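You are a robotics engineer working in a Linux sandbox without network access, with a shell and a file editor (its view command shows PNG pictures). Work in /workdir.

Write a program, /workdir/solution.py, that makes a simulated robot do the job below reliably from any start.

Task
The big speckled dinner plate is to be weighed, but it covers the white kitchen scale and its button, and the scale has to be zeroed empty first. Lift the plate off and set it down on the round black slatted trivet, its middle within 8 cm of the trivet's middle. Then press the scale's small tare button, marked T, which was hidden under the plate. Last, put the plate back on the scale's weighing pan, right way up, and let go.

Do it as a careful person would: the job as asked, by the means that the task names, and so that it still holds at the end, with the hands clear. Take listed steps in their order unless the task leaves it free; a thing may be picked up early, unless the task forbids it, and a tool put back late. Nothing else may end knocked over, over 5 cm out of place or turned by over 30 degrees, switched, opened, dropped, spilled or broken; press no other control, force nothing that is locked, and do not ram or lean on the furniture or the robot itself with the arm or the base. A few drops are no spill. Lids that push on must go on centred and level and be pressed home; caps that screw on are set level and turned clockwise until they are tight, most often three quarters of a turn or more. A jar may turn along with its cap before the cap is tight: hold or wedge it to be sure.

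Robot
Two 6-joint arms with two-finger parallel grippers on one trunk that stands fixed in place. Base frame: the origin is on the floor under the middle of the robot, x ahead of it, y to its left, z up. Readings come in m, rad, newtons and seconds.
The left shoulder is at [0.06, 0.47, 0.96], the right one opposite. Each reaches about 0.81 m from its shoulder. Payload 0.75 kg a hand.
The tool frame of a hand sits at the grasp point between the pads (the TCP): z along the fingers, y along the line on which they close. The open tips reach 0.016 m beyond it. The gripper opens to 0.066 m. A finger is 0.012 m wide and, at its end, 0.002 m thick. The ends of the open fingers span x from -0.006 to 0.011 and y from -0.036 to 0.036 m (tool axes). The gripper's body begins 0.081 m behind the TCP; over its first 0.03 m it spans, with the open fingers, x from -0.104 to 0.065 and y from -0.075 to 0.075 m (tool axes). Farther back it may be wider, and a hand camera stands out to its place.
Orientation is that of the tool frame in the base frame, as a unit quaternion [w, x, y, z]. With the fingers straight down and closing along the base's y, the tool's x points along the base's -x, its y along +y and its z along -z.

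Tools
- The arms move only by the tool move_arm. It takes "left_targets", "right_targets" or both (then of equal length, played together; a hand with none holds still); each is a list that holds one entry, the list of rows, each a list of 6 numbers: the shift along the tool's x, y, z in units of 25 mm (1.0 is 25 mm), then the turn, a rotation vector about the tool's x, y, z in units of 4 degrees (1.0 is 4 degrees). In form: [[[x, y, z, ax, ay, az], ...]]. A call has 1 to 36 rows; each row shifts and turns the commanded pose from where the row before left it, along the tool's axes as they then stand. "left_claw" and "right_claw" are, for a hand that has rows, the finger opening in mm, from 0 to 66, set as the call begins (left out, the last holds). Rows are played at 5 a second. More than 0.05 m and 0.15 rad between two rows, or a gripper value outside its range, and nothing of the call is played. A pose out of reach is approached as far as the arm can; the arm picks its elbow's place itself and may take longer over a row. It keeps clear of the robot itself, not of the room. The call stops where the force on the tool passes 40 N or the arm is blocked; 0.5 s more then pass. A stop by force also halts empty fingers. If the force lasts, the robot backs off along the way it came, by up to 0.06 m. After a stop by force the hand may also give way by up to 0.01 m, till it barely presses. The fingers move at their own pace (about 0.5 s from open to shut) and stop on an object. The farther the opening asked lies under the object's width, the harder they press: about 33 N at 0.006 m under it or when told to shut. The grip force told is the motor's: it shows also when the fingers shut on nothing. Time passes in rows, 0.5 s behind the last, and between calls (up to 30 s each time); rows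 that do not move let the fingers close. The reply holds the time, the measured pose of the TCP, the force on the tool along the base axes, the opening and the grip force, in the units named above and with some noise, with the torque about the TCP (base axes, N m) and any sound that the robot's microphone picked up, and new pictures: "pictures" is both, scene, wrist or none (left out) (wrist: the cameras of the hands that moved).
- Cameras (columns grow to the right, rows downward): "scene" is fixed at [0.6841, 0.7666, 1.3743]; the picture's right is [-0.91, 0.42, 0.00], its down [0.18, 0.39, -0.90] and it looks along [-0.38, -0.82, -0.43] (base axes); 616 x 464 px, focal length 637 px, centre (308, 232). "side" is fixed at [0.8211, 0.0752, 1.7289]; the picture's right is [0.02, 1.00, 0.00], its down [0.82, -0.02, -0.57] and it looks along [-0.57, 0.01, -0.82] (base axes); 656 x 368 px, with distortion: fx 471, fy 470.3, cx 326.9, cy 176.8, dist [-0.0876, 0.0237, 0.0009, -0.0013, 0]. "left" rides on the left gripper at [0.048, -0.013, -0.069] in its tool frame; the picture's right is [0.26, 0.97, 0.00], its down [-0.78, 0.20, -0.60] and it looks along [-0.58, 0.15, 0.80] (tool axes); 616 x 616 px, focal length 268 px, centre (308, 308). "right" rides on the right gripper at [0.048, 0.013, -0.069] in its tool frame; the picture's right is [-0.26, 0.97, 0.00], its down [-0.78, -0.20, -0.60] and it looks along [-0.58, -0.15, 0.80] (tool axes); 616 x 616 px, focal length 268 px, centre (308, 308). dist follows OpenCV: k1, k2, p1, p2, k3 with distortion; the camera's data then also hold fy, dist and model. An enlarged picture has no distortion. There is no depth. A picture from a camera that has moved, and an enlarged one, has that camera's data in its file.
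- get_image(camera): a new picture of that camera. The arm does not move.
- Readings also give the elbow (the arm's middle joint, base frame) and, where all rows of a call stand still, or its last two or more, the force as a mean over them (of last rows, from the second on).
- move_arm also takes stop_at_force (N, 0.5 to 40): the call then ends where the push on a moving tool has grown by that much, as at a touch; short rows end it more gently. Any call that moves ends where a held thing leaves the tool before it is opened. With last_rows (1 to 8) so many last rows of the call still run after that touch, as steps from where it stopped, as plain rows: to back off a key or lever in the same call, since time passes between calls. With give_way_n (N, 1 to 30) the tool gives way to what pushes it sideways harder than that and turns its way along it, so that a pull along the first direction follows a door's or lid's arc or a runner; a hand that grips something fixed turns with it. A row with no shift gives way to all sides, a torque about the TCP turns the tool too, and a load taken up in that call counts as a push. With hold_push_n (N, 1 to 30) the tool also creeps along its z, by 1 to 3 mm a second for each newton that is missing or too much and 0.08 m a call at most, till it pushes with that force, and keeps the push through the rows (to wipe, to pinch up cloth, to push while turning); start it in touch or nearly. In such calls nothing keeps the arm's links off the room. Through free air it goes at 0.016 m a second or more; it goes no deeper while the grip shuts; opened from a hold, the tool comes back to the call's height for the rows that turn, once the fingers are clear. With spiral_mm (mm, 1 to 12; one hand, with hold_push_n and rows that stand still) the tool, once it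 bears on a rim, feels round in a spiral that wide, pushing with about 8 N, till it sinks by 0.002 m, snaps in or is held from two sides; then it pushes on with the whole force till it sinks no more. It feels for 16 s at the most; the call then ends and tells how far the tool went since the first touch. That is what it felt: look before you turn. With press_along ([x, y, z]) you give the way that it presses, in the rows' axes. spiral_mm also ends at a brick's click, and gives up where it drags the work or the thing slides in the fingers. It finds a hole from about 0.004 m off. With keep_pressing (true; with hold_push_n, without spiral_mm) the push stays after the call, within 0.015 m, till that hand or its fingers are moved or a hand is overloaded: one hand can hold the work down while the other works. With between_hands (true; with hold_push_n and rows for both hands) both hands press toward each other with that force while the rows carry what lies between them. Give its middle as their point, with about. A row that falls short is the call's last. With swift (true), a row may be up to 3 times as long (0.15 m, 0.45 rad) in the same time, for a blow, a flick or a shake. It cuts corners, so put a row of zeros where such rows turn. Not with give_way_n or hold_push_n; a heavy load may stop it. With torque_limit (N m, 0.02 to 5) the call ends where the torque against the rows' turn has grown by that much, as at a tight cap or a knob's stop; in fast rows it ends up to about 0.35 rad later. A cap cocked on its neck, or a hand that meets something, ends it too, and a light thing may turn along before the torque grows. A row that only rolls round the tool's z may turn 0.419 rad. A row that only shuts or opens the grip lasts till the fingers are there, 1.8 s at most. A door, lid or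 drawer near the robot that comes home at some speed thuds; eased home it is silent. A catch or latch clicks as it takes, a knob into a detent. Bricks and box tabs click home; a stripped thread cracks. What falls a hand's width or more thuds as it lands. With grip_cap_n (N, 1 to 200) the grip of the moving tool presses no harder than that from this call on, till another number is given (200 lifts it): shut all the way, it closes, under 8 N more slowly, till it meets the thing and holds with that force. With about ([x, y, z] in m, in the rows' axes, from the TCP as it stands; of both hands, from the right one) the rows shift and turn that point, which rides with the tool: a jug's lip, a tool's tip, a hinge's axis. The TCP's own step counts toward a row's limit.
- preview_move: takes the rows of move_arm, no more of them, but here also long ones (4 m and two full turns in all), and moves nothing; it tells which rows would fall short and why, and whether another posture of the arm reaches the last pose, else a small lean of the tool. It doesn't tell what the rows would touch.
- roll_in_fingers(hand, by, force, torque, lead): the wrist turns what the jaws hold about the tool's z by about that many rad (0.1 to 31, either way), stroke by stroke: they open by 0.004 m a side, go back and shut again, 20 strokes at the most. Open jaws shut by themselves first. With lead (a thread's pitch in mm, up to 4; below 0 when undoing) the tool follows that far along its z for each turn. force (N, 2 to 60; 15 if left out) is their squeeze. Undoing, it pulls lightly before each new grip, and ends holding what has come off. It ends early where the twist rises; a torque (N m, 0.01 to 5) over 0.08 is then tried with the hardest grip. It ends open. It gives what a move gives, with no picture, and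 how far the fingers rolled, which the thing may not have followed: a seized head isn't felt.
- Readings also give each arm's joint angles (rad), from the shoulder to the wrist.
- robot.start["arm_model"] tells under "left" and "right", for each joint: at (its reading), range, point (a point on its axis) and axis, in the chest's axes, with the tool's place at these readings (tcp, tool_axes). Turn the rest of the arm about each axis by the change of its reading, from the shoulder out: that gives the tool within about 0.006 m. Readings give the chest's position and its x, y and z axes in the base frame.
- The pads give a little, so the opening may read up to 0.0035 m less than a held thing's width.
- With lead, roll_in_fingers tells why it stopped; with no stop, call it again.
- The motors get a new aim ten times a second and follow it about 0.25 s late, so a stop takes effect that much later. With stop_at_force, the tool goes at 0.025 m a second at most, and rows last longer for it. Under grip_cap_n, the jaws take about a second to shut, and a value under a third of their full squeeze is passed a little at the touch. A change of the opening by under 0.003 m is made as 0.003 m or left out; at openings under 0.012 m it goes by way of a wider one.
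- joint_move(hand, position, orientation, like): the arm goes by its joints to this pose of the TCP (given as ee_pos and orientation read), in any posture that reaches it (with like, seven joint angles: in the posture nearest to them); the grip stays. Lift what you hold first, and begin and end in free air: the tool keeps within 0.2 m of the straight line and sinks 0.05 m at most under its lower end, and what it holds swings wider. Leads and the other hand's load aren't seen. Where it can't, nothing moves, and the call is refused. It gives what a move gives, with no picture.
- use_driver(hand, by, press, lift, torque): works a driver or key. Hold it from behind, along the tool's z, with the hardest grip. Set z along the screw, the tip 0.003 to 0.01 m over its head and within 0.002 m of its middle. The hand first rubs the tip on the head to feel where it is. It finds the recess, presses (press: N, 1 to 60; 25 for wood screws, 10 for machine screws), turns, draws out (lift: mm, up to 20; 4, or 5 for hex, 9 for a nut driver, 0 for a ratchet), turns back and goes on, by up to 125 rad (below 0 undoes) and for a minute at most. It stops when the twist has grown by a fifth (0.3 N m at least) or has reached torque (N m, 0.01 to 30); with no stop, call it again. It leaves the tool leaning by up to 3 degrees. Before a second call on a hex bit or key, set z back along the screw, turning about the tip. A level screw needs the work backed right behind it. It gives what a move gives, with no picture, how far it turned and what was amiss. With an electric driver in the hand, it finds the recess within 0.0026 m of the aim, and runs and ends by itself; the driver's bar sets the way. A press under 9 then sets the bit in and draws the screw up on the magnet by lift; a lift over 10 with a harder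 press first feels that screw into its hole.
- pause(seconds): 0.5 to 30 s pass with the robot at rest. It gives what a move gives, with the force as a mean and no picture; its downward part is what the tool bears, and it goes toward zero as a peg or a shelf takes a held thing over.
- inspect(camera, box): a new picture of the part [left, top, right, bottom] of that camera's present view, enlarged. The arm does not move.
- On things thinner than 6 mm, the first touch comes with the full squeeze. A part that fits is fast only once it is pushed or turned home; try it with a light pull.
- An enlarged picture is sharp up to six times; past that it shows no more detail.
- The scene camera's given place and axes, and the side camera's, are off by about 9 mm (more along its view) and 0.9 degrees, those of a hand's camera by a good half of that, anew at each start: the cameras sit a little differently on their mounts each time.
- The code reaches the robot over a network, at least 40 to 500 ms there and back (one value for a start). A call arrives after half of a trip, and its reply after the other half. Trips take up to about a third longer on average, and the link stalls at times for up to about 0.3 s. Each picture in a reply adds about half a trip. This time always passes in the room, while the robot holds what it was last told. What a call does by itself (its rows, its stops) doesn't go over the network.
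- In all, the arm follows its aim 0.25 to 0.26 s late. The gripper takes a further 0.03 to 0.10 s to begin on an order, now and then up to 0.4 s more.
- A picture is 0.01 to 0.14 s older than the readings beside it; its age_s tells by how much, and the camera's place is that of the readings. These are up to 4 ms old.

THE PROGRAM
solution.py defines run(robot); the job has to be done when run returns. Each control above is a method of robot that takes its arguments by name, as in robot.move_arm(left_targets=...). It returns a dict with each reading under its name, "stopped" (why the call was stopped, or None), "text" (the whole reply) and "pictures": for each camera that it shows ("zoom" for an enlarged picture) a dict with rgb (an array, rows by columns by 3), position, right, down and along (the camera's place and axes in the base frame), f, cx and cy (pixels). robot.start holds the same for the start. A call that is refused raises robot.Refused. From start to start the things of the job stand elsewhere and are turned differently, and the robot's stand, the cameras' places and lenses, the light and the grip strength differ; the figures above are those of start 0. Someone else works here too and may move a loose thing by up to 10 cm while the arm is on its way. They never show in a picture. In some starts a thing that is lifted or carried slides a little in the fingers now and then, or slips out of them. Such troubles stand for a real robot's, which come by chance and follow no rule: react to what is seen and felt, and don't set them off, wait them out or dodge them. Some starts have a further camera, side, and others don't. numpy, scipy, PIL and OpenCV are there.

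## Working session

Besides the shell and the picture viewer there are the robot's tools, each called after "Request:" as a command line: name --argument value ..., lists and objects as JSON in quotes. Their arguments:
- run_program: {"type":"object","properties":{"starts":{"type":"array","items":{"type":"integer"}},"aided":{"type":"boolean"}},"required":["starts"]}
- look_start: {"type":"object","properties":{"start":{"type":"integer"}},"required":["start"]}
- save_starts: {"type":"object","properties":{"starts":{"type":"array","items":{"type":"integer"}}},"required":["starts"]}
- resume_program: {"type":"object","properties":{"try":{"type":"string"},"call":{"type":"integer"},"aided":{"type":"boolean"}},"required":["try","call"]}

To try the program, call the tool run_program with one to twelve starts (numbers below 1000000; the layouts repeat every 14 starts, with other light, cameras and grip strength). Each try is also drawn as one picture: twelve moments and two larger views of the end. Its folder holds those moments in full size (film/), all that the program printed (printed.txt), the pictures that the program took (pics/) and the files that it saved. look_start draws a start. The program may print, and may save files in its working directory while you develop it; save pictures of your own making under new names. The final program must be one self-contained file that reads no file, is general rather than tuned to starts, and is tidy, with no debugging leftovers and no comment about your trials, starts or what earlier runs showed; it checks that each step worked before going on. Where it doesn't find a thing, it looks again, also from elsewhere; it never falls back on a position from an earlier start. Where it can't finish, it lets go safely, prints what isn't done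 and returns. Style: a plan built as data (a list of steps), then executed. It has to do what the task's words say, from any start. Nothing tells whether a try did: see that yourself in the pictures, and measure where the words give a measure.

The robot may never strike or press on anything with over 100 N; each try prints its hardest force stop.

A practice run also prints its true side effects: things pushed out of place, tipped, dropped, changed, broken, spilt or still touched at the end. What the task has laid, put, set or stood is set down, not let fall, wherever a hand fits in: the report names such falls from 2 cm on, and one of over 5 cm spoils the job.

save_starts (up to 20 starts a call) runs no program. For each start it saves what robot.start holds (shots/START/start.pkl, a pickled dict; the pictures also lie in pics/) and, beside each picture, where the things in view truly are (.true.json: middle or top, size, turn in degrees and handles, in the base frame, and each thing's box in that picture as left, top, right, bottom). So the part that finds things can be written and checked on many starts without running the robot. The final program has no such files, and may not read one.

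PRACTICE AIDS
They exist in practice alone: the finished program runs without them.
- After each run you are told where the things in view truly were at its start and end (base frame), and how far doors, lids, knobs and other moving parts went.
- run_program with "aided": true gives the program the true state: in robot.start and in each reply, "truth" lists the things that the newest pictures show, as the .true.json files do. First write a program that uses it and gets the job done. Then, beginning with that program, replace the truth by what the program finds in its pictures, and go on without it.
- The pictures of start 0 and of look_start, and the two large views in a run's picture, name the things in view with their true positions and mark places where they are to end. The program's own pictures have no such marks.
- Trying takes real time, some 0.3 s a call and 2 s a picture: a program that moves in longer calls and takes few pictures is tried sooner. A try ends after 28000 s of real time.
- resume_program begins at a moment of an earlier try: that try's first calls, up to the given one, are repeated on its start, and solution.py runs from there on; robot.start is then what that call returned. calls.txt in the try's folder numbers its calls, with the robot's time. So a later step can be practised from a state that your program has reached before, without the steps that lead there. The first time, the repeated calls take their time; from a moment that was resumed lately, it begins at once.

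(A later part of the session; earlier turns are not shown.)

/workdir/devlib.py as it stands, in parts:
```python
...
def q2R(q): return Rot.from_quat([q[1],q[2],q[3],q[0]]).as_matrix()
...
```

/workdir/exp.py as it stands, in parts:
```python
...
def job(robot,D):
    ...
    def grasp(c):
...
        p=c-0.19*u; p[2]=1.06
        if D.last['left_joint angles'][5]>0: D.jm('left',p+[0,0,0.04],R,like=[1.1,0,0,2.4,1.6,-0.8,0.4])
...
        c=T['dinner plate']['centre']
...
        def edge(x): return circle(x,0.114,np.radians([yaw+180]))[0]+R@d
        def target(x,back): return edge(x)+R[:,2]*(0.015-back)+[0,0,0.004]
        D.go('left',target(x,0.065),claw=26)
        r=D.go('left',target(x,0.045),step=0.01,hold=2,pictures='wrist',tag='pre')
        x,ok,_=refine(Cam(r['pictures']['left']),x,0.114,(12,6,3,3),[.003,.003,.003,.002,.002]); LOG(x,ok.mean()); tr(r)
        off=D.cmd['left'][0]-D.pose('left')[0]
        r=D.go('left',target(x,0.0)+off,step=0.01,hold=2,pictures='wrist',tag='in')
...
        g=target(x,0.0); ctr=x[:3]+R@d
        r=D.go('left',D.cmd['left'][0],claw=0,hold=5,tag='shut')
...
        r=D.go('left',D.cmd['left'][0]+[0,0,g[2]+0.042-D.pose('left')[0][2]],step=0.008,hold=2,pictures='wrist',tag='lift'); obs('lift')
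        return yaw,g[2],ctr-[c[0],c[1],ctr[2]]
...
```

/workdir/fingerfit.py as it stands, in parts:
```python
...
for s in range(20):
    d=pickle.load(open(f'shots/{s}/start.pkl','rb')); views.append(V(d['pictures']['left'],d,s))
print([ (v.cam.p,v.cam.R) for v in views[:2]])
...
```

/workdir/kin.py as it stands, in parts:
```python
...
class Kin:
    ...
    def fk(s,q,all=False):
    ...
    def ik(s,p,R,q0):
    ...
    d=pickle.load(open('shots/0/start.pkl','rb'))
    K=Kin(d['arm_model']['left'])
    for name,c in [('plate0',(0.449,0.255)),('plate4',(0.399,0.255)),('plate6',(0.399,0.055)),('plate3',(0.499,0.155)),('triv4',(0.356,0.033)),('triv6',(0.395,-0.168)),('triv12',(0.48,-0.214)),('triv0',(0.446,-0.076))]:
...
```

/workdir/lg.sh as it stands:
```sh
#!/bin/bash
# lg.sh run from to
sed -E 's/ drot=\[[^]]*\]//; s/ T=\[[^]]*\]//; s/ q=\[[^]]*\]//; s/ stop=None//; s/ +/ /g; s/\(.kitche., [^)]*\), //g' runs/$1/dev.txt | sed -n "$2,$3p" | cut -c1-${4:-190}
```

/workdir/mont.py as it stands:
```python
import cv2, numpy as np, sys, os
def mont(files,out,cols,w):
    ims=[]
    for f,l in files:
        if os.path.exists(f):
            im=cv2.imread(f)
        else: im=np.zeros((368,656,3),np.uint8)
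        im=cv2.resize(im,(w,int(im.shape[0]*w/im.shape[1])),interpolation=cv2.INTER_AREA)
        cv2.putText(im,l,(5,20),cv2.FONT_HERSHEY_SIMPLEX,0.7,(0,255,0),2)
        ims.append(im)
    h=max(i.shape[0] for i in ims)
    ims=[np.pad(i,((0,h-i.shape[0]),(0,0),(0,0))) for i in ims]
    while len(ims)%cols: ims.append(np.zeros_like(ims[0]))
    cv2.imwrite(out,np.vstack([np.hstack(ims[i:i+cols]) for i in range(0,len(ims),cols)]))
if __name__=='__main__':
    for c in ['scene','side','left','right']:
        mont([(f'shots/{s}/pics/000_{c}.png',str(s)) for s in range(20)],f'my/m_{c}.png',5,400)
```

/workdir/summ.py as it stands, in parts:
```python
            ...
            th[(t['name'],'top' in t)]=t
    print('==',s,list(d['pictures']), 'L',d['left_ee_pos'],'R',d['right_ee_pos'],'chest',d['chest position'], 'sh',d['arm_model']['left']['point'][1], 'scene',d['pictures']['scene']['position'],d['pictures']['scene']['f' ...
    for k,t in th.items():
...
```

View /workdir/my/a.png

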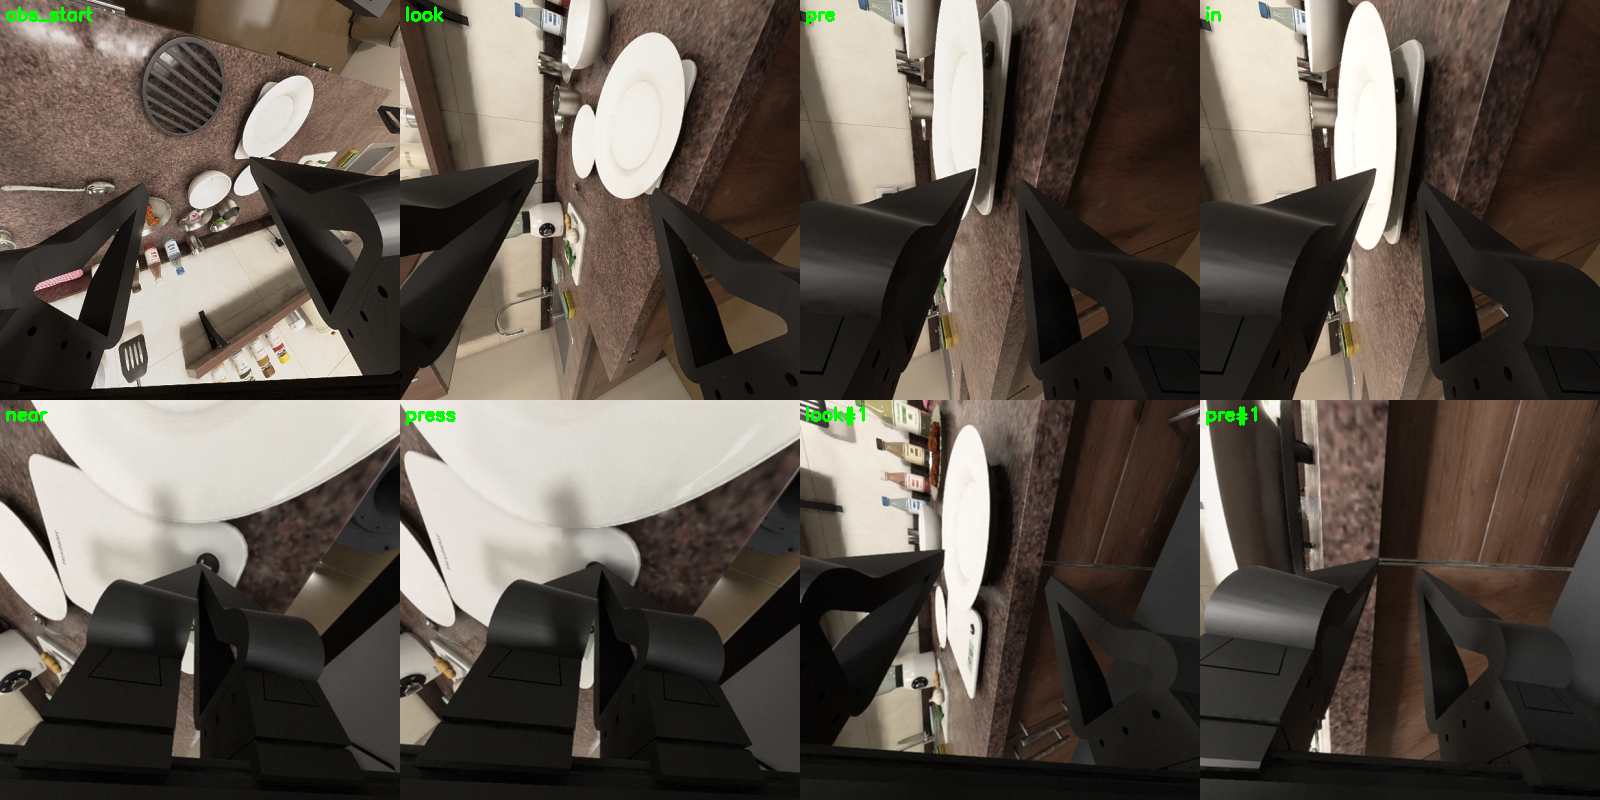

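```bash
cd /workdir; cat > jerr.py <<'E'
import re,sys,pickle,numpy as np
from kin import *
from devlib import q2R
np.set_printoptions(precision=1,suppress=True,linewidth=200)
idx=[0,1,3,4,5,6]; rows=[]
for s in (0,2,3,4,5,6):
    d=pickle.load(open(f'shots/{s}/start.pkl','rb')); K=Kin(d['arm_model']['left'])
    log=pickle.load(open(f'runs/006_start{s}/log.pkl','rb')); prev=None; pq=None; sg=np.zeros(6); held=0
    for t,r in log:
        if t=='press': print(s,[l for l in r['text'].split('\n') if not l.startswith(('left','right','chest','clock','truth'))],[k for k in r if 'sound' in k], r['left_ft_force'])
        if 'cmd' not in r or r['cmd'][0]!='left': continue
        if r['stopped']: break
        q=np.array(r['left_joint angles']); p,R=K.fk(q)
        qc,e=K.ik(p+r['cmd'][1]-r['left_ee_pos'],r['cmd'][2]@q2R(r['left_orientation']).T@R,q)
        pts=K.fk(q,True)[2]; rad=lambda P:np.array([np.cos(q[0]),-np.sin(q[0])])@(P[:2]-pts[1][:2])
        held=r['left_grip_width']>0.001 and r['left_grip_force']>10
        if pq is not None and t not in('shut','touch','open','down','wide','jm'):
            dq=(q-pq)[idx]; rows.append((s,t,held,dq,(q-qc)[idx],rad(pts[3]),rad(pts[5]),rad(p),q[idx]))
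        pq=q
pickle.dump(rows,open('my/jerr.pkl','wb'))
import matplotlib; matplotlib.use('Agg'); import matplotlib.pyplot as plt
fig,ax=plt.subplots(2,3,figsize=(15,8))
for j,a in enumerate(ax.ravel()):
    for s,t,h,dq,e,re_,rw,rt,q in rows:
        if abs(dq[j])<0.015: continue
        x=[rt,0.4*re_+0.3*rw+0.3*rt,0.5*(rw+rt)-re_,rt,rt,rt][j]
        a.plot(x,e[j]*1000,('^' if dq[j]<0 else 'v'),color=f'C{s}',mfc='none' if h else None,mec=f'C{s}' ,ms=7 if dq[j]<0 else 4)
    a.set_title(f'joint {idx[j]}'); a.grid()
plt.tight_layout(); plt.savefig('my/a.png',dpi=90)
E
python3 jerr.py
```

```text
0 ['heard: click', "stopped in row 9 (left hand): the force on the tool changed by as much as was asked; the commanded pose now lies on the row's line, as far along as the tool got"] [] [-3.1, 5.0, -3.0]
3 ['heard: click', "stopped in row 9 (left hand): the force on the tool changed by as much as was asked; the commanded pose now lies on the row's line, as far along as the tool got"] [] [-6.6, 8.4, -2.3]
4 ['heard: click', "stopped in row 10 (left hand): the force on the tool changed by as much as was asked; the commanded pose now lies on the row's line, as far along as the tool got"] [] [-2.7, 6.3, -2.7]
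5 ['heard: click', "stopped in row 10 (left hand): the force on the tool changed by as much as was asked; the commanded pose now lies on the row's line, as far along as the tool got"] [] [-1.7, 5.7, -2.8]
6 ['heard: click', "stopped in row 9 (left hand): the force on the tool changed by as much as was asked; the commanded pose now lies on the row's line, as far along as the tool got"] [] [-5.4, 13.2, -2.2]Traceback (most recent call last):
  File "/workdir/jerr.py", line 21, in <module>
    import matplotlib; matplotlib.use('Agg'); import matplotlib.pyplot as plt
    ^^^^^^^^^^^^^^^^^
ModuleNotFoundError: No module named 'matplotlib'
```

```bash
cd /workdir; cat > jerr2.py <<'E'
import pickle,numpy as np
np.set_printoptions(precision=1,suppress=True,linewidth=200)
rows=pickle.load(open('my/jerr.pkl','rb'))
for j in range(6):
  print('joint',j)
  for S in ([0],[2],[3],[4],[5],[6],[0,2,3,4,5,6]):
    if j not in(1,2) and len(S)==1: continue
    out=[]
    for sg in (1,-1):
        A=[];b=[]
        for s,t,h,dq,e,re_,rw,rt,q in rows:
            if s not in S or dq[j]*sg<0.015: continue
            x=[rt,0.4*re_+0.3*rw+0.3*rt,0.5*(rw+rt)-re_,rt,rt,rt][j]
            A.append([1,x-0.25,h]); b.append(e[j]*1000)
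        A=np.array(A,float);b=np.array(b)
        c=np.linalg.solve(A.T@A+np.diag([1e-6,1e-4,0.1]),A.T@b); out.append(f'dir{sg:+d} n={len(b):3d} c={c} rms={np.std(A@c-b):.1f} x=[{A[:,1].min()+.25:.2f},{A[:,1].max()+.25:.2f}]')
    print('  ',S if len(S)==1 else 'all',*out)
E
python3 jerr2.py; ./lg.sh 006_start6 5 42 130 | grep -v truth
```

```text
joint 0
   all dir+1 n= 50 c=[-5.6 12.8  0.3] rms=2.7 x=[0.18,0.60] dir-1 n= 32 c=[ 2.5  6.  -0.9] rms=3.4 x=[0.19,0.60]
joint 1
   [0] dir+1 n=  8 c=[ 1.4 21.2  5.3] rms=2.3 x=[0.06,0.41] dir-1 n=  7 c=[34.7 77.4  7.3] rms=1.7 x=[0.13,0.41]
   [2] dir+1 n=  6 c=[-4.4 23.7  0. ] rms=1.8 x=[0.09,0.34] dir-1 n=  6 c=[26.4 85.2  0. ] rms=8.8 x=[0.09,0.35]
   [3] dir+1 n=  9 c=[-1.3 69.1  2.6] rms=1.6 x=[0.17,0.43] dir-1 n=  8 c=[ 18.4 150.7  23.7] rms=2.8 x=[0.23,0.43]
   [4] dir+1 n=  7 c=[ 5.5 78.8  1.4] rms=1.6 x=[0.07,0.24] dir-1 n=  8 c=[ 34.7 212.4  22.9] rms=8.3 x=[0.08,0.25]
   [5] dir+1 n=  8 c=[ 0.9 64.4  3.9] rms=3.1 x=[0.09,0.31] dir-1 n=  8 c=[ 28.9 161.8  13.6] rms=3.1 x=[0.13,0.32]
   [6] dir+1 n=  7 c=[ 1.4 43.8  3.2] rms=1.0 x=[0.26,0.42] dir-1 n=  6 c=[-26.8 459.5  51.1] rms=6.5 x=[0.28,0.42]
   all dir+1 n= 45 c=[ 0.2 43.1  4.8] rms=3.2 x=[0.06,0.43] dir-1 n= 43 c=[28.6 99.9 12.7] rms=8.1 x=[0.08,0.43]
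joint 2
   [0] dir+1 n=  7 c=[ -4.2 106.    2.5] rms=2.9 x=[0.26,0.33] dir-1 n=  5 c=[ 16.  -50.3  -1.3] rms=3.4 x=[0.25,0.31]
   [2] dir+1 n=  5 c=[ -2.9 190.5   0. ] rms=6.5 x=[0.23,0.33] dir-1 n=  4 c=[ 13.9 374.4   0. ] rms=2.4 x=[0.24,0.29]
   [3] dir+1 n=  9 c=[  5.5 -52.7  -1.3] rms=5.8 x=[0.28,0.32] dir-1 n=  5 c=[ 11.8 146.2  -5.3] rms=2.5 x=[0.29,0.33]
   [4] dir+1 n=  7 c=[-3.  19.   3.1] rms=1.6 x=[0.22,0.31] dir-1 n=  4 c=[14.5 14.9  2.2] rms=1.4 x=[0.24,0.33]
   [5] dir+1 n=  6 c=[-2.  63.4  6. ] rms=1.2 x=[0.23,0.31] dir-1 n=  4 c=[14.5 17.8  5. ] rms=0.6 x=[0.23,0.32]
   [6] dir+1 n=  7 c=[ -0.1 -49.7   0. ] rms=3.3 x=[0.26,0.32] dir-1 n=  6 c=[ 14.4 233.8  -9.5] rms=4.0 x=[0.26,0.33]
   all dir+1 n= 41 c=[-2.9 68.6  3.4] rms=5.2 x=[0.22,0.33] dir-1 n= 28 c=[16.4 60.9 -1.9] rms=6.0 x=[0.23,0.33]
joint 3
   all dir+1 n= 36 c=[ 2.  -1.3  8.1] rms=3.5 x=[0.18,0.60] dir-1 n= 40 c=[  9.9 -23.8   8.1] rms=4.0 x=[0.19,0.53]
joint 4
   all dir+1 n= 48 c=[ -0.7 -10.3   3.3] rms=4.1 x=[0.16,0.60] dir-1 n= 46 c=[ 11.3 -21.7   2.8] rms=3.5 x=[0.18,0.60]
joint 5
   all dir+1 n= 42 c=[-4.4 13.2  1.8] rms=5.4 x=[0.16,0.57] dir-1 n= 32 c=[ 1.9 15.4 -3.4] rms=6.3 x=[0.20,0.60]
yaw -10
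jm t=7.0 p=[0.2125 0.0826 1.087 ] dp(mm)=[ 0.6 -5.4 -13. ] F=[-0.4, -17.0, 1.3] w=0.0659 gf=0.0
look t=8.4 p=[0.2123 0.0892 1.0582] dp(mm)=[ 0.4 1.2 -1.8] F=[-1.7, -2.5, 6.7] w=0.0659 gf=0.0
[ 0.3993 0.0633 0.9546 0.0206 -0.0054] 0.875
go t=9.9 p=[0.2397 0.0938 0.9773] dp(mm)=[-1.5 -0.6 -1.1] F=[-1.2, -3.5, 6.7] w=0.026 gf=0.0
pre t=11.3 p=[0.2581 0.0918 0.967 ] dp(mm)=[-0.7 0.5 -2.3] F=[-1.1, 0.3, 4.9] w=0.026 gf=0.1
[ 0.3998 0.0607 0.9558 0.0195 -0.0136] 0.38333333333333336
in t=13.3 p=[0.2982 0.0853 0.9454] dp(mm)=[-1.3 4. -6. ] F=[-4.0, 13.5, 2.7] w=0.026 gf=0.1
 miss [-0.0006 0.0035 -0.0037]
shut t=15.4 p=[0.3012 0.0837 0.9515] dp(mm)=[1.7 2.4 0.1] F=[-2.3, 10.5, 5.0] w=0.0071 gf=21.8
lift0 t=17.8 p=[0.2989 0.0824 0.9823] dp(mm)=[ 0.1 0.6 -21.8] F=[1.8, -13.3, -8.2] w=0.0032 gf=21.9
lift t=19.2 p=[0.2988 0.0833 0.9883] dp(mm)=[ -0. 1.5 -24.7] F=[1.0, -5.8, -12.2] w=0.0036 gf=22.3
go t=20.5 p=[0.2743 0.0808 0.9926] dp(mm)=[ 0.1 -1. -20.4] F=[2.7, -15.9, -10.0] w=0.004 gf=22.0
half t=22.5 p=[ 0.2773 -0.0107 0.998 ] dp(mm)=[ 0.1 4.9 -15. ] F=[-2.9, 16.4, -2.3] w=0.0036 gf=22.0
go t=24.7 p=[ 0.281 -0.1096 0.9961] dp(mm)=[ -0.9 3.8 -16.9] F=[-3.5, 22.5, -2.6] w=0.0036 gf=22.4
over t=26.0 p=[ 0.294 -0.1109 0.9961] dp(mm)=[ -2.9 2.5 -16.9] F=[-3.5, 20.5, -3.7] w=0.0036 gf=21.9
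touch t=28.8 p=[ 0.295 -0.1129 0.9678] dp(mm)=[-1.9 0.5 -7.3] F=[-0.5, -3.2, 3.5] w=0.0021 gf=22.1
open t=30.8 p=[ 0.2949 -0.1123 0.9665] dp(mm)=[-2. 1.1 -8.6] F=[-1.0, 6.5, -0.8] w=0.0164 gf=0.9
down t=32.7 p=[ 0.2962 -0.111 0.946 ] dp(mm)=[-0.7 2.4 -8.1] F=[-2.4, 11.5, 3.7] w=0.0172 gf=3.1
wide t=34.1 p=[ 0.2949 -0.1102 0.9436] dp(mm)=[ -2. 3.2 -16.5] F=[-4.1, 17.3, -1.2] w=0.0262 gf=0.0
out t=35.1 p=[ 0.2909 -0.1096 0.9431] dp(mm)=[ 1.2 0.7 -25.9] F=[3.3, -15.9, -3.8] w=0.0265 gf=0.3
out t=36.1 p=[ 0.2785 -0.1051 0.953 ] dp(mm)=[ 0.5 -1.4 -28.7] F=[3.8, -22.1, -5.7] w=0.0262 gf=0.0
out t=37.1 p=[ 0.271 -0.0987 0.959 ] dp(mm)=[ 0.9 -1. -29. ] F=[3.1, -22.0, -3.8] w=0.0262 gf=0.0
out t=38.3 p=[ 0.253 -0.0912 0.9661] dp(mm)=[ 0.3 -1. -29. ] F=[1.6, -23.1, -3.7] w=0.0262 gf=0.1
up t=39.6 p=[ 0.2244 -0.0772 1.0529] dp(mm)=[ -1.2 0.3 -32.2] F=[1.3, 0.7, -8.5] w=0.0659 gf=0.1
scale t=42.4 p=[0.3336 0.051 1.0582] dp(mm)=[ -1.4 1. -12.8] F=[-8.0, 15.1, -9.4] w=0.0659 gf=0.2
hover t=44.4 p=[0.3293 0.0124 0.9787] dp(mm)=[ 1.3 0.4 -2.3] F=[1.3, -0.5, 5.0] w=0.0 gf=17.3
button [0.335 0. 0.931] [0.3291 0.0072 0.931 ] [ 330 216 40 41 1272]
```

```bash
cd /workdir && ls && cat devlib.py vis0.py calib0.py exp.py kin.py
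```

```text
calib0.py
devlib.py
exp.py
fingerfit.py
jerr.py
jerr2.py
kin.py
lg.sh
m.py
mont.py
my
pics
runs
shots
show.py
solution.py
start0
summ.py
t1.py
vis0.py
import numpy as np, cv2, pickle
from scipy.spatial.transform import Rotation as Rot
np.set_printoptions(precision=4,suppress=True,linewidth=200)
def q2R(q): return Rot.from_quat([q[1],q[2],q[3],q[0]]).as_matrix()
def R2q(R):
    x,y,z,w=Rot.from_matrix(R).as_quat(); return [float(w),float(x),float(y),float(z)]
def side_R(yaw,pitch,yup=False):
    yaw,pitch=np.radians([yaw,pitch])
    z=np.array([np.cos(yaw)*np.cos(pitch),np.sin(yaw)*np.cos(pitch),-np.sin(pitch)])
    x=np.array([-np.sin(yaw),np.cos(yaw),0])*(1 if yup else -1)
    return np.c_[x,np.cross(z,x),z]
def rows_to(p0,R0,p1,R1,step=0.025,turn=0.1):
    rv=Rot.from_matrix(R0.T@R1).as_rotvec(); d=np.array(p1)-p0
    n=int(max(1,np.ceil(np.linalg.norm(d)/step),np.ceil(np.linalg.norm(rv)/turn)))
    rows=[];R=R0.copy()
    for i in range(n):
        rows.append([*(R.T@d/n/0.025),*(np.degrees(rv)/n/4)]); R=R@Rot.from_rotvec(rv/n).as_matrix()
    return [[float(v) for v in r] for r in rows]
def LOG(*a): print(*a,file=open('dev.txt','a'))
class Dev:
    def __init__(s,robot):
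        s.r=robot; s.last=robot.start; s.log=[]
        s.cmd={h:(np.array(robot.start[h+'_ee_pos']),q2R(robot.start[h+'_orientation'])) for h in('left','right')}
    def pose(s,h): return np.array(s.last[h+'_ee_pos']),q2R(s.last[h+'_orientation'])
    def show(s,tag,r,h):
        s.last=r; p,R=s.pose(h); cp,cR=s.cmd[h]
        r['cmd']=(h,cp.copy(),cR.copy())
        LOG(f"{tag} t={r['clock']} p={p} dp(mm)={np.round((p-cp)*1000,1)} drot={np.round(np.degrees(Rot.from_matrix(R@cR.T).as_rotvec()),1)} F={r[h+'_ft_force']} T={r[h+'_ft_torque']} w={r[h+'_grip_width']} gf={r[h+'_grip_force']} q={r[h+'_joint angles']} stop={r['stopped']}")
        s.log.append((tag,r))
    def jm(s,h,p,R,like=None,tag='jm'):
        kw={'like':like} if like is not None else {}
        r=s.r.joint_move(hand=h,position=[float(v) for v in p],orientation=R2q(R),**kw)
        s.cmd[h]=(np.array(p,float),R); s.show(tag,r,h); return r
    def go(s,h,p,R=None,claw=None,step=0.025,turn=0.1,hold=0,tag='go',**kw):
        p0,R0=s.cmd[h]; R=R0 if R is None else R
        rows=rows_to(p0,R0,p,R,step,turn)+[[0]*6]*hold
        if claw is not None: kw[h+'_claw']=claw
        r=s.r.move_arm(**{h+'_targets':[rows]},**kw)
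        s.cmd[h]=(np.array(p,float),R); s.show(tag,r,h); return r
    def truth(s,name,r=None):
        for t in (r or s.r.start).get('truth',[]):
            if t['name']==name and 'centre' in t: return t
    def save(s):
        pickle.dump(s.log,open('log.pkl','wb'))
import numpy as np, cv2
from scipy.spatial.transform import Rotation as Rot
from scipy.optimize import least_squares
from scipy.ndimage import map_coordinates
class Cam:
    def __init__(s,pic):
        s.rgb=pic['rgb']; s.p=np.array(pic['position'],float)
        s.R=Rot.from_matrix(np.c_[pic['right'],pic['down'],pic['along']]).as_matrix()
        s.f=pic['f']; s.c=np.array([pic['cx'],pic['cy']])-0.5
        s.gray=cv2.GaussianBlur(cv2.cvtColor(s.rgb,cv2.COLOR_RGB2GRAY).astype(np.float32),(0,0),0.8)
    def proj(s,P):
        q=(P-s.p)@s.R
        return q[...,:2]/np.maximum(q[...,2:],1e-3)*s.f+s.c
    def ray(s,uv):
        uv=np.atleast_2d(uv); return np.c_[(uv-s.c)/s.f,np.ones(len(uv))]@s.R.T
    def onz(s,uv,z):
        d=s.ray(uv); return s.p+d*((z-s.p[2])/d[:,2])[:,None]
ANG=np.linspace(0,2*np.pi,120,endpoint=False)
def circle(x,r,ang=ANG):
    R=Rot.from_rotvec([x[3],x[4],0]).as_matrix()
    return x[:3]+r*np.c_[np.cos(ang),np.sin(ang),0*ang]@R.T
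def refine(cam,x,r,spans=(25,12,6,3,3),sig=[.1,.1,.05,.3,.3]):
    x=np.array(x,float); x0=x.copy()
    for span in spans:
        uv=cam.proj(circle(x,r)); t=np.roll(uv,-1,0)-np.roll(uv,1,0); n=np.c_[t[:,1],-t[:,0]]; n/=np.linalg.norm(n,axis=1)[:,None]
        if np.sum(n*(uv-uv.mean(0)))<0: n=-n
        k=np.arange(-span-2,span+2.01,0.5); S=uv[:,None]+n[:,None]*k[None,:,None]
        g=map_coordinates(cam.gray,[S[...,1],S[...,0]],order=1,cval=np.nan)
        e=np.nan_to_num(g[:,:-4]-g[:,4:])*(g[:,:-4]>110); j=e.argmax(1); st=e.max(1); ok=st>15
        tgt=uv+n*k[j+2][:,None]
        f=lambda y:np.r_[np.sum((cam.proj(circle(y,r))-tgt)*n,1)[ok],(y-x0)/sig]
        x=least_squares(f,x,loss='cauchy',f_scale=max(0.7,span/6),x_scale=[.01,.01,.01,.1,.1]).x
    res=np.sum((cam.proj(circle(x,r))-tgt)*n,1)
    return x,ok&(abs(res)<1.5),res
def loadpic(f):
    import json
    p=json.load(open(f[:-4]+'.json')); p['rgb']=cv2.imread(f)[...,::-1].copy(); return p
def finger_outline(w):
    edges=[((5.0,2.1,15.5),(9.9,12.0,-8),14),((4.3,0.3,16),(-3.6,0.3,16),6),((-5.7,0.4,13.7),(-14.8,2.9,-12),14)]
    P=np.vstack([np.linspace(a,b,n) for a,b,n in edges])/1000+[0,w/2,0]
    T=np.vstack([np.tile(np.subtract(b,a),(n,1)) for a,b,n in edges])/1000
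    I=np.tile([0,w/2+0.004,0.002],(len(P),1)); M=[1,-1,1]
    return np.vstack([P,P*M]),np.vstack([T,T*M]),np.vstack([I,I*M])
def cam_offset(r,hand='left'):
    cam=Cam(r['pictures'][hand]); p=np.array(r[hand+'_ee_pos']); R=q2R(r[hand+'_orientation'])
    cam.p=R.T@(cam.p-p); cam.R=R.T@cam.R
    P,T,I=finger_outline(r[hand+'_grip_width'])
    uv=cam.proj(P); t=cam.proj(P+T*0.01)-uv; n=np.c_[t[:,1],-t[:,0]]; n/=np.linalg.norm(n,axis=1)[:,None]
    n*=np.sign(np.sum(n*(uv-cam.proj(I)),1))[:,None]
    d=np.zeros(3)
    for span,step,blur,reach in((0.016,0.001,1.5,2.5),(0.0012,0.0002,0.5,1.2)):
        G=d+np.stack(np.meshgrid(*[np.arange(-span,span+1e-6,step)]*3),-1).reshape(-1,3)
        g=cv2.GaussianBlur(np.log(cam.gray+15) if step>0.0005 else cam.gray/100,(0,0),blur); U=cam.proj(P[None]-G[:,None]); a=U+reach*n; b=U-reach*n
        df=map_coordinates(g,[a[...,1],a[...,0]],order=1)-map_coordinates(g,[b[...,1],b[...,0]],order=1)
        sc=(np.clip(df,-.3,.6) if step>0.0005 else df/(abs(df).max(0)+0.1)).mean(1); d=G[sc.argmax()]
    return d
def look_R(pic,Rt,cpos,target,v=170):
    Rc=Rt.T@np.c_[pic['right'],pic['down'],pic['along']]
    a=np.array(target)-cpos; a/=np.linalg.norm(a); r=np.array([0,1.,0]); r-=a*(r@a); r/=np.linalg.norm(r)
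    C=np.c_[r,np.cross(a,r),a]@Rot.from_rotvec([-np.arctan((308-v)/268),0,0]).as_matrix()
    return Rot.from_matrix(C@Rc.T).as_matrix()
def U(y): return np.array([np.cos(np.radians(y)),np.sin(np.radians(y)),0])
def run(robot):
    D=Dev(robot)
    try: job(robot,D)
    finally:
        for t,r in D.log:
            if 'pictures' in r: r['pictures']={k:{**v,'rgb':cv2.imencode('.png',v['rgb'])[1]} for k,v in r['pictures'].items()}
        D.save()
def job(robot,D):
    T={}
    def tr(r,tag=''):
        for t in r.get('truth',[]): T[t['name']+('T' if 'top' in t else '')]=t
        LOG('     truth',tag,[(t['name'][:6],t['centre'],t.get('tilt'),t.get('now')) for t in r.get('truth',[]) if t['name'] in('dinner plate','trivet','kitchen scale','kitchen scale tare button') and 'centre' in t],[l for l in r['text'].split('\n') if not l.startswith(('left','right','chest','clock','truth'))])
    def obs(tag):
        r=robot.get_image(camera='right'); D.log.append(('obs_'+tag,r)); tr(r,tag); return r
    tr(robot.start)
    d=cam_offset(robot.start); LOG('cam',d)
    pr,Rr=D.pose('right'); pic=robot.start['pictures']['right']; off=Rr.T@(pic['position']-pr)
    cp=np.array([0.31,-0.19,1.28]); Ro=look_R(pic,Rr,cp,[0.44,-0.01,0.93])
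    D.go('right',cp-Ro@off,Ro,step=0.04)
    obs('start')
    def pick_yaw(c):
        for y in range(-10,-60,-5):
            w=np.array(c)-0.28*U(y); w[2]=1.02
            if np.linalg.norm(w-[0.06,0.47,0.96])<0.55 and w[0]>0.10: break
        return y
    def grasp(c):
        yaw=pick_yaw(c); R=side_R(yaw,27); u=U(yaw); LOG('yaw',yaw)
        p=c-0.19*u; p[2]=1.06
        if D.last['left_joint angles'][5]>0: D.jm('left',p+[0,0,0.04],R,like=[1.1,0,0,2.4,1.6,-0.8,0.4])
        r=D.go('left',p,R,claw=66,hold=2,pictures='wrist',tag='look'); tr(r)
        c=T['dinner plate']['centre']
        x,ok,_=refine(Cam(r['pictures']['left']),[c[0],c[1],c[2]+0.009,0,0],0.114); LOG(x,ok.mean())
        def edge(x): return circle(x,0.114,np.radians([yaw+180]))[0]+R@d
        def target(x,back): return edge(x)+R[:,2]*(0.015-back)+[0,0,0.004]
        D.go('left',target(x,0.065),claw=26)
        r=D.go('left',target(x,0.045),step=0.01,hold=2,pictures='wrist',tag='pre')
        x,ok,_=refine(Cam(r['pictures']['left']),x,0.114,(12,6,3,3),[.003,.003,.003,.002,.002]); LOG(x,ok.mean()); tr(r)
        off=D.cmd['left'][0]-D.pose('left')[0]
        r=D.go('left',target(x,0.0)+off,step=0.01,hold=2,pictures='wrist',tag='in')
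        LOG('   miss',D.pose('left')[0]-target(x,0))
        g=target(x,0.0); ctr=x[:3]+R@d
        r=D.go('left',D.cmd['left'][0],claw=0,hold=5,tag='shut')
        r=D.go('left',g+[0,0,0.055],side_R(yaw,15),step=0.008,hold=2,tag='lift0')
        r=D.go('left',D.cmd['left'][0]+[0,0,g[2]+0.042-D.pose('left')[0][2]],step=0.008,hold=2,pictures='wrist',tag='lift'); obs('lift')
        return yaw,g[2],ctr-[c[0],c[1],ctr[2]]
    def place(yaw0,z,c,yaw):
        z1=D.cmd['left'][0][2]; c0=D.cmd['left'][0]+0.099*U(yaw0); lane=min(c0[0],c[0])-0.015
        def at(c,y,zz): p=np.array([c[0],c[1],zz])-0.099*U(y); return p
        D.go('left',at([lane,c0[1]],yaw0,z1),side_R(yaw0,15),step=0.01)
        ym=(yaw+yaw0)/2
        D.go('left',at([lane,(c0[1]+c[1])/2],ym,z1),side_R(ym,15),step=0.015,tag='half'); obs('half')
        D.go('left',at([lane,c[1]],yaw,z1),side_R(yaw,15),step=0.015)
        D.go('left',at(c,yaw,z1),step=0.01,hold=2,pictures='wrist',tag='over'); obs('over')
        D.go('left',at(c,yaw,z+0.026),step=0.005,hold=2,tag='touch'); obs('touch')
        D.go('left',D.cmd['left'][0],claw=16,hold=2,tag='open')
        D.go('left',at(c,yaw,z+0.005),side_R(yaw,27),step=0.005,hold=2,tag='down',pictures='wrist'); obs('down')
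        p0=D.pose('left')[0]
        D.go('left',D.cmd['left'][0]+[0,0,0.006],claw=26,hold=2,tag='wide')
        for k in (0.01,0.02,0.03,0.05):
            t=p0-k*side_R(yaw,20)[:,2]+[0,0,0.003]
            D.go('left',D.cmd['left'][0]+t-D.pose('left')[0],step=0.01,tag='out')
        D.go('left',D.cmd['left'][0]-0.03*U(yaw)+[0,0,0.09],claw=66,tag='up',pictures='wrist'); obs('placed')
    yaw,z,bias=grasp(np.array(T['dinner plate']['centre']))
    c=np.array(T['trivet']['centre']); y2=pick_yaw(c)
    place(yaw,z,c+bias-0.008*U(y2),y2)
    b=np.array(T['kitchen scale']['centre'])+[-0.086,-0.055,0.012]
    R=side_R(0,65)
    r=D.go('left',b+[0,0.05,0.14],R,hold=2,pictures='wrist',tag='scale'); tr(r)
    r=D.go('left',b+[-0.007,0.012,0.05],claw=0,hold=2,pictures='wrist',tag='hover'); tr(r)
    b=np.array(T['kitchen scale']['centre'])+[-0.086,-0.055,0.012]
    cam=Cam(r['pictures']['left']); pm,Rm=D.pose('left'); cam.p=cam.p+Rm@d
    n,lab,st,cen=cv2.connectedComponentsWithStats(cv2.morphologyEx((cam.gray<0.65*np.percentile(cam.gray,90)).astype(np.uint8),cv2.MORPH_CLOSE,np.ones((5,5))))
    k=[i for i in range(1,n) if 300<st[i,4]<2500]; k=min(k,key=lambda i:np.linalg.norm(cen[i]-cam.proj(b)))
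    b2=cam.onz(cen[k],b[2])[0]; LOG('button',b,b2,st[k]); b2=b2 if np.linalg.norm(b2-b)<0.03 else b
    off=D.cmd['left'][0]-pm
    D.go('left',b2-0.016*R[:,2]+[0,0,0.015]+off,step=0.008,hold=2,pictures='wrist',tag='near')
    r=D.go('left',D.cmd['left'][0]-[0,0,0.035],step=0.003,stop_at_force=10,pictures='wrist',tag='press'); tr(r)
    D.cmd['left']=D.pose('left')
    r=D.go('left',D.cmd['left'][0]+[0,0.02,0.1],claw=66,pictures='wrist',tag='pressed'); tr(r); obs('pressed')
    D.go('left',D.cmd['left'][0]+[-0.06,0,0.04],side_R(-10,40))
    yaw,z,bias=grasp(np.array(T['dinner plate']['centre']))
    c=np.array(T['kitchen scale']['centre'])+[0.015,0,0]
    place(yaw,z,c+bias,-10)
import numpy as np
from scipy.spatial.transform import Rotation as Rot
from scipy.optimize import least_squares
class Kin:
    def __init__(s, model, chest=(0,0,0.96)):
        s.at=np.array(model['at']); s.range=np.array(model['range']); s.pt=np.array(model['point'])+chest
        s.ax=np.array(model['axis']); s.tcp=np.array(model['tcp'])+chest
        s.R=Rot.from_matrix(np.array(model['tool_axes']).T).as_matrix()
    def fk(s,q,all=False):
        R=np.eye(3); t=np.zeros(3); pts=[]
        for i in range(7):
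            pts.append(R@s.pt[i]+t)
            n=np.linalg.norm(s.ax[i])
            if n==0: continue
            Ri=Rot.from_rotvec(s.ax[i]/n*(q[i]-s.at[i])).as_matrix()
            t=t+R@(s.pt[i]-Ri@s.pt[i]); R=R@Ri
        if all: return R@s.tcp+t,R@s.R,pts
        return R@s.tcp+t,R@s.R
    def ik(s,p,R,q0):
        idx=[0,1,3,4,5,6]
        def res(x):
            q=np.zeros(7); q[idx]=x
            pp,RR=s.fk(q)
            return np.r_[pp-p,0.2*Rot.from_matrix(RR@R.T).as_rotvec()]
        lo,hi=s.range[idx].T
        r=least_squares(res,np.clip(np.array(q0)[idx],lo+1e-3,hi-1e-3),bounds=(lo,hi))
        q=np.zeros(7); q[idx]=r.x
        return q,np.linalg.norm(r.fun)
def side_R(yaw,pitch,yup):
    z=np.array([np.cos(yaw)*np.cos(pitch),np.sin(yaw)*np.cos(pitch),-np.sin(pitch)])
    x=np.array([-np.sin(yaw),np.cos(yaw),0])*(1 if yup else -1)
    return np.c_[x,np.cross(z,x),z]
if __name__=='__main__':
    import pickle
    np.set_printoptions(precision=2,suppress=True,linewidth=200)
    d=pickle.load(open('shots/0/start.pkl','rb'))
    K=Kin(d['arm_model']['left'])
    for name,c in [('plate0',(0.449,0.255)),('plate4',(0.399,0.255)),('plate6',(0.399,0.055)),('plate3',(0.499,0.155)),('triv4',(0.356,0.033)),('triv6',(0.395,-0.168)),('triv12',(0.48,-0.214)),('triv0',(0.446,-0.076))]:
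        for yaw in (0,-15,-30,-45):
            out=[]
            for yup in (1,0):
                R=side_R(np.radians(yaw),np.radians(20),yup)
                p=np.r_[np.array(c)-0.1*np.array([np.cos(np.radians(yaw)),np.sin(np.radians(yaw))]),0.943]
                best=[]
                for q0 in ([0.8,0,0,0.8,0.8,-0.8,0.8],[0.8,0,0,0.8,0.8,-0.8,-2.3],[0.8,0,0,0.8,-2.3,0.8,-2.3],[0.8,0,0,0.8,-2.3,0.8,0.8],[0.8,0,0,0.8,-0.8,-0.8,-0.8],[0.8,0,0,0.8,-0.8,-0.8,2.3]):
                    q,e=K.ik(p,R,q0)
                    if e<1e-3 and not any(np.allclose(q,b,atol=0.01) for b in best): best.append(q)
                out.append(str([b[[0,1,3,4,5,6]].round(2).tolist() for b in best]))
            print(name,yaw,*out)
```

```bash
cd /workdir && cat show.py m.py lg.sh summ.py; ls runs; ls runs/006_start0 runs/006_start0/pics; cat shots/0/pics/*scene.true.json | head -80
```

```text
import sys,pickle,cv2,numpy as np
# show.py run cols width tag[:cam][#k] ...
log=pickle.load(open(f'runs/{sys.argv[1]}/log.pkl','rb')); cols,w=int(sys.argv[2]),int(sys.argv[3]); ims=[]
for a in sys.argv[4:]:
    t,_,k=a.partition('#'); L=[r for tt,r in log if tt==t and r.get('pictures')]
    p=list(L[int(k or 0)]['pictures'].values())[-1]; im=cv2.imdecode(p['rgb'],1)[...,::-1].copy()
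    im=cv2.resize(im,(w,w*im.shape[0]//im.shape[1]),interpolation=cv2.INTER_AREA); im=np.pad(im[:w],((0,max(0,w-im.shape[0])),(0,0),(0,0))); cv2.putText(im,a,(5,20),0,0.6,(0,255,0),2); ims.append(im)
while len(ims)%cols: ims.append(ims[0]*0)
cv2.imwrite('my/a.png',np.vstack([np.hstack(ims[i:i+cols]) for i in range(0,len(ims),cols)]))
import sys,os
from mont import mont
# usage: m.py out cols w files...
mont([(f,os.path.basename(f)[:-4]) for f in sys.argv[4:]],sys.argv[1],int(sys.argv[2]),int(sys.argv[3]))
#!/bin/bash
# lg.sh run from to
sed -E 's/ drot=\[[^]]*\]//; s/ T=\[[^]]*\]//; s/ q=\[[^]]*\]//; s/ stop=None//; s/ +/ /g; s/\(.kitche., [^)]*\), //g' runs/$1/dev.txt | sed -n "$2,$3p" | cut -c1-${4:-190}
import pickle, json, glob, numpy as np, sys, os
np.set_printoptions(precision=3,suppress=True)
for s in sorted(int(x) for x in os.listdir('shots')):
    d=pickle.load(open(f'shots/{s}/start.pkl','rb'))
    th={}
    for f in glob.glob(f'shots/{s}/pics/*.true.json'):
        for t in json.load(open(f))['things']:
            th[(t['name'],'top' in t)]=t
    print('==',s,list(d['pictures']), 'L',d['left_ee_pos'],'R',d['right_ee_pos'],'chest',d['chest position'], 'sh',d['arm_model']['left']['point'][1], 'scene',d['pictures']['scene']['position'],d['pictures']['scene']['f'], d['pictures']['left']['f'], 'dist' in d['pictures']['left'],'dist' in d['pictures']['scene'])
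    for k,t in th.items():
        print('   ',k[0],t.get('centre',t.get('top')),t.get('size'),t.get('yaw'),t.get('foot_top_z'))
002_start1
003_start1
004_start1
005_start1
006_start0
006_start2
006_start3
006_start4
006_start5
006_start6
runs/006_start0:
calls.txt
dev.txt
film
film.png
log.pkl
pics
printed.txt
solution.py

runs/006_start0/pics:
000_left.json
000_left.png
000_right.json
000_right.png
000_scene.json
000_scene.png
000_side.json
000_side.png
002_right.json
002_right.png
005_left.json
005_left.png
007_left.json
007_left.png
008_left.json
008_left.png
012_left.json
012_left.png
014_right.json
014_right.png
017_right.json
017_right.png
020_left.json
020_left.png
021_right.json
021_right.png
023_right.json
023_right.png
026_left.json
026_left.png
027_right.json
027_right.png
034_left.json
034_left.png
035_right.json
035_right.png
036_left.json
036_left.png
038_left.json
038_left.png
039_left.json
039_left.png
040_left.json
040_left.png
042_left.json
042_left.png
043_right.json
043_right.png
045_left.json
045_left.png
048_left.json
048_left.png
049_left.json
049_left.png
053_left.json
053_left.png
054_right.json
054_right.png
058_right.json
058_right.png
061_left.json
061_left.png
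062_right.json
062_right.png
065_right.json
065_right.png
067_left.json
067_left.png
068_right.json
068_right.png
075_left.json
075_left.png
077_right.json
077_right.png
{"time_s": 0.0, "things": [{"name": "dinner plate", "centre": [0.449, 0.255, 0.939], "size": [0.23, 0.226, 0.021], "yaw": -90.0, "tilt": 0, "foot_top_z": [0.928, 0.949], "box": [210, 304, 430, 441]}, {"name": "trivet", "top": [0.446, -0.076, 0.928], "size": [0.122, 0.122], "yaw": -36.0}, {"name": "kitchen scale pan", "top": [0.489, 0.255, 0.928], "size": [0.146, 0.14], "yaw": -90.0}, {"name": "kitchen scale", "centre": [0.471, 0.255, 0.919], "size": [0.17, 0.22, 0.018], "yaw": -90.0, "tilt": 0, "foot_top_z": [0.91, 0.928], "box": [183, 357, 426, 464]}, {"name": "trivet", "centre": [0.446, -0.076, 0.919], "size": [0.18, 0.18, 0.018], "yaw": -36.0, "tilt": 0, "foot_top_z": [0.91, 0.928], "box": [167, 224, 288, 289]}, {"name": "serving plate", "centre": [0.68, 0.325, 0.92], "size": [0.2, 0.197, 0.02], "yaw": -90.0, "tilt": 0, "foot_top_z": [0.91, 0.93], "box": [17, 414, 223, 464]}, {"name": "sauce bowl", "centre": [0.665, 0.085, 0.944], "size": [0.15, 0.148, 0.068], "yaw": -90.0, "tilt": 0, "foot_top_z": [0.91, 0.978], "box": [12, 273, 151, 373]}, {"name": "teaspoon", "centre": [0.69, 0.495, 0.917], "size": [0.14, 0.029, 0.014], "yaw": -10.0, "tilt": 0, "foot_top_z": [0.91, 0.924], "handles": [[0.671, 0.498, 0.917]]}, {"name": "tablespoon", "centre": [0.625, -0.285, 0.919], "size": [0.204, 0.042, 0.018], "yaw": 82.0, "tilt": 0, "foot_top_z": [0.91, 0.928], "handles": [[0.621, -0.313, 0.919]], "box": [72, 203, 100, 248]}]}
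```

```bash
cd /workdir && python show.py 006_start0 3 480 obs_start look pre obs_lift obs_over obs_placed scale hover near
```

```text
(no output)
```

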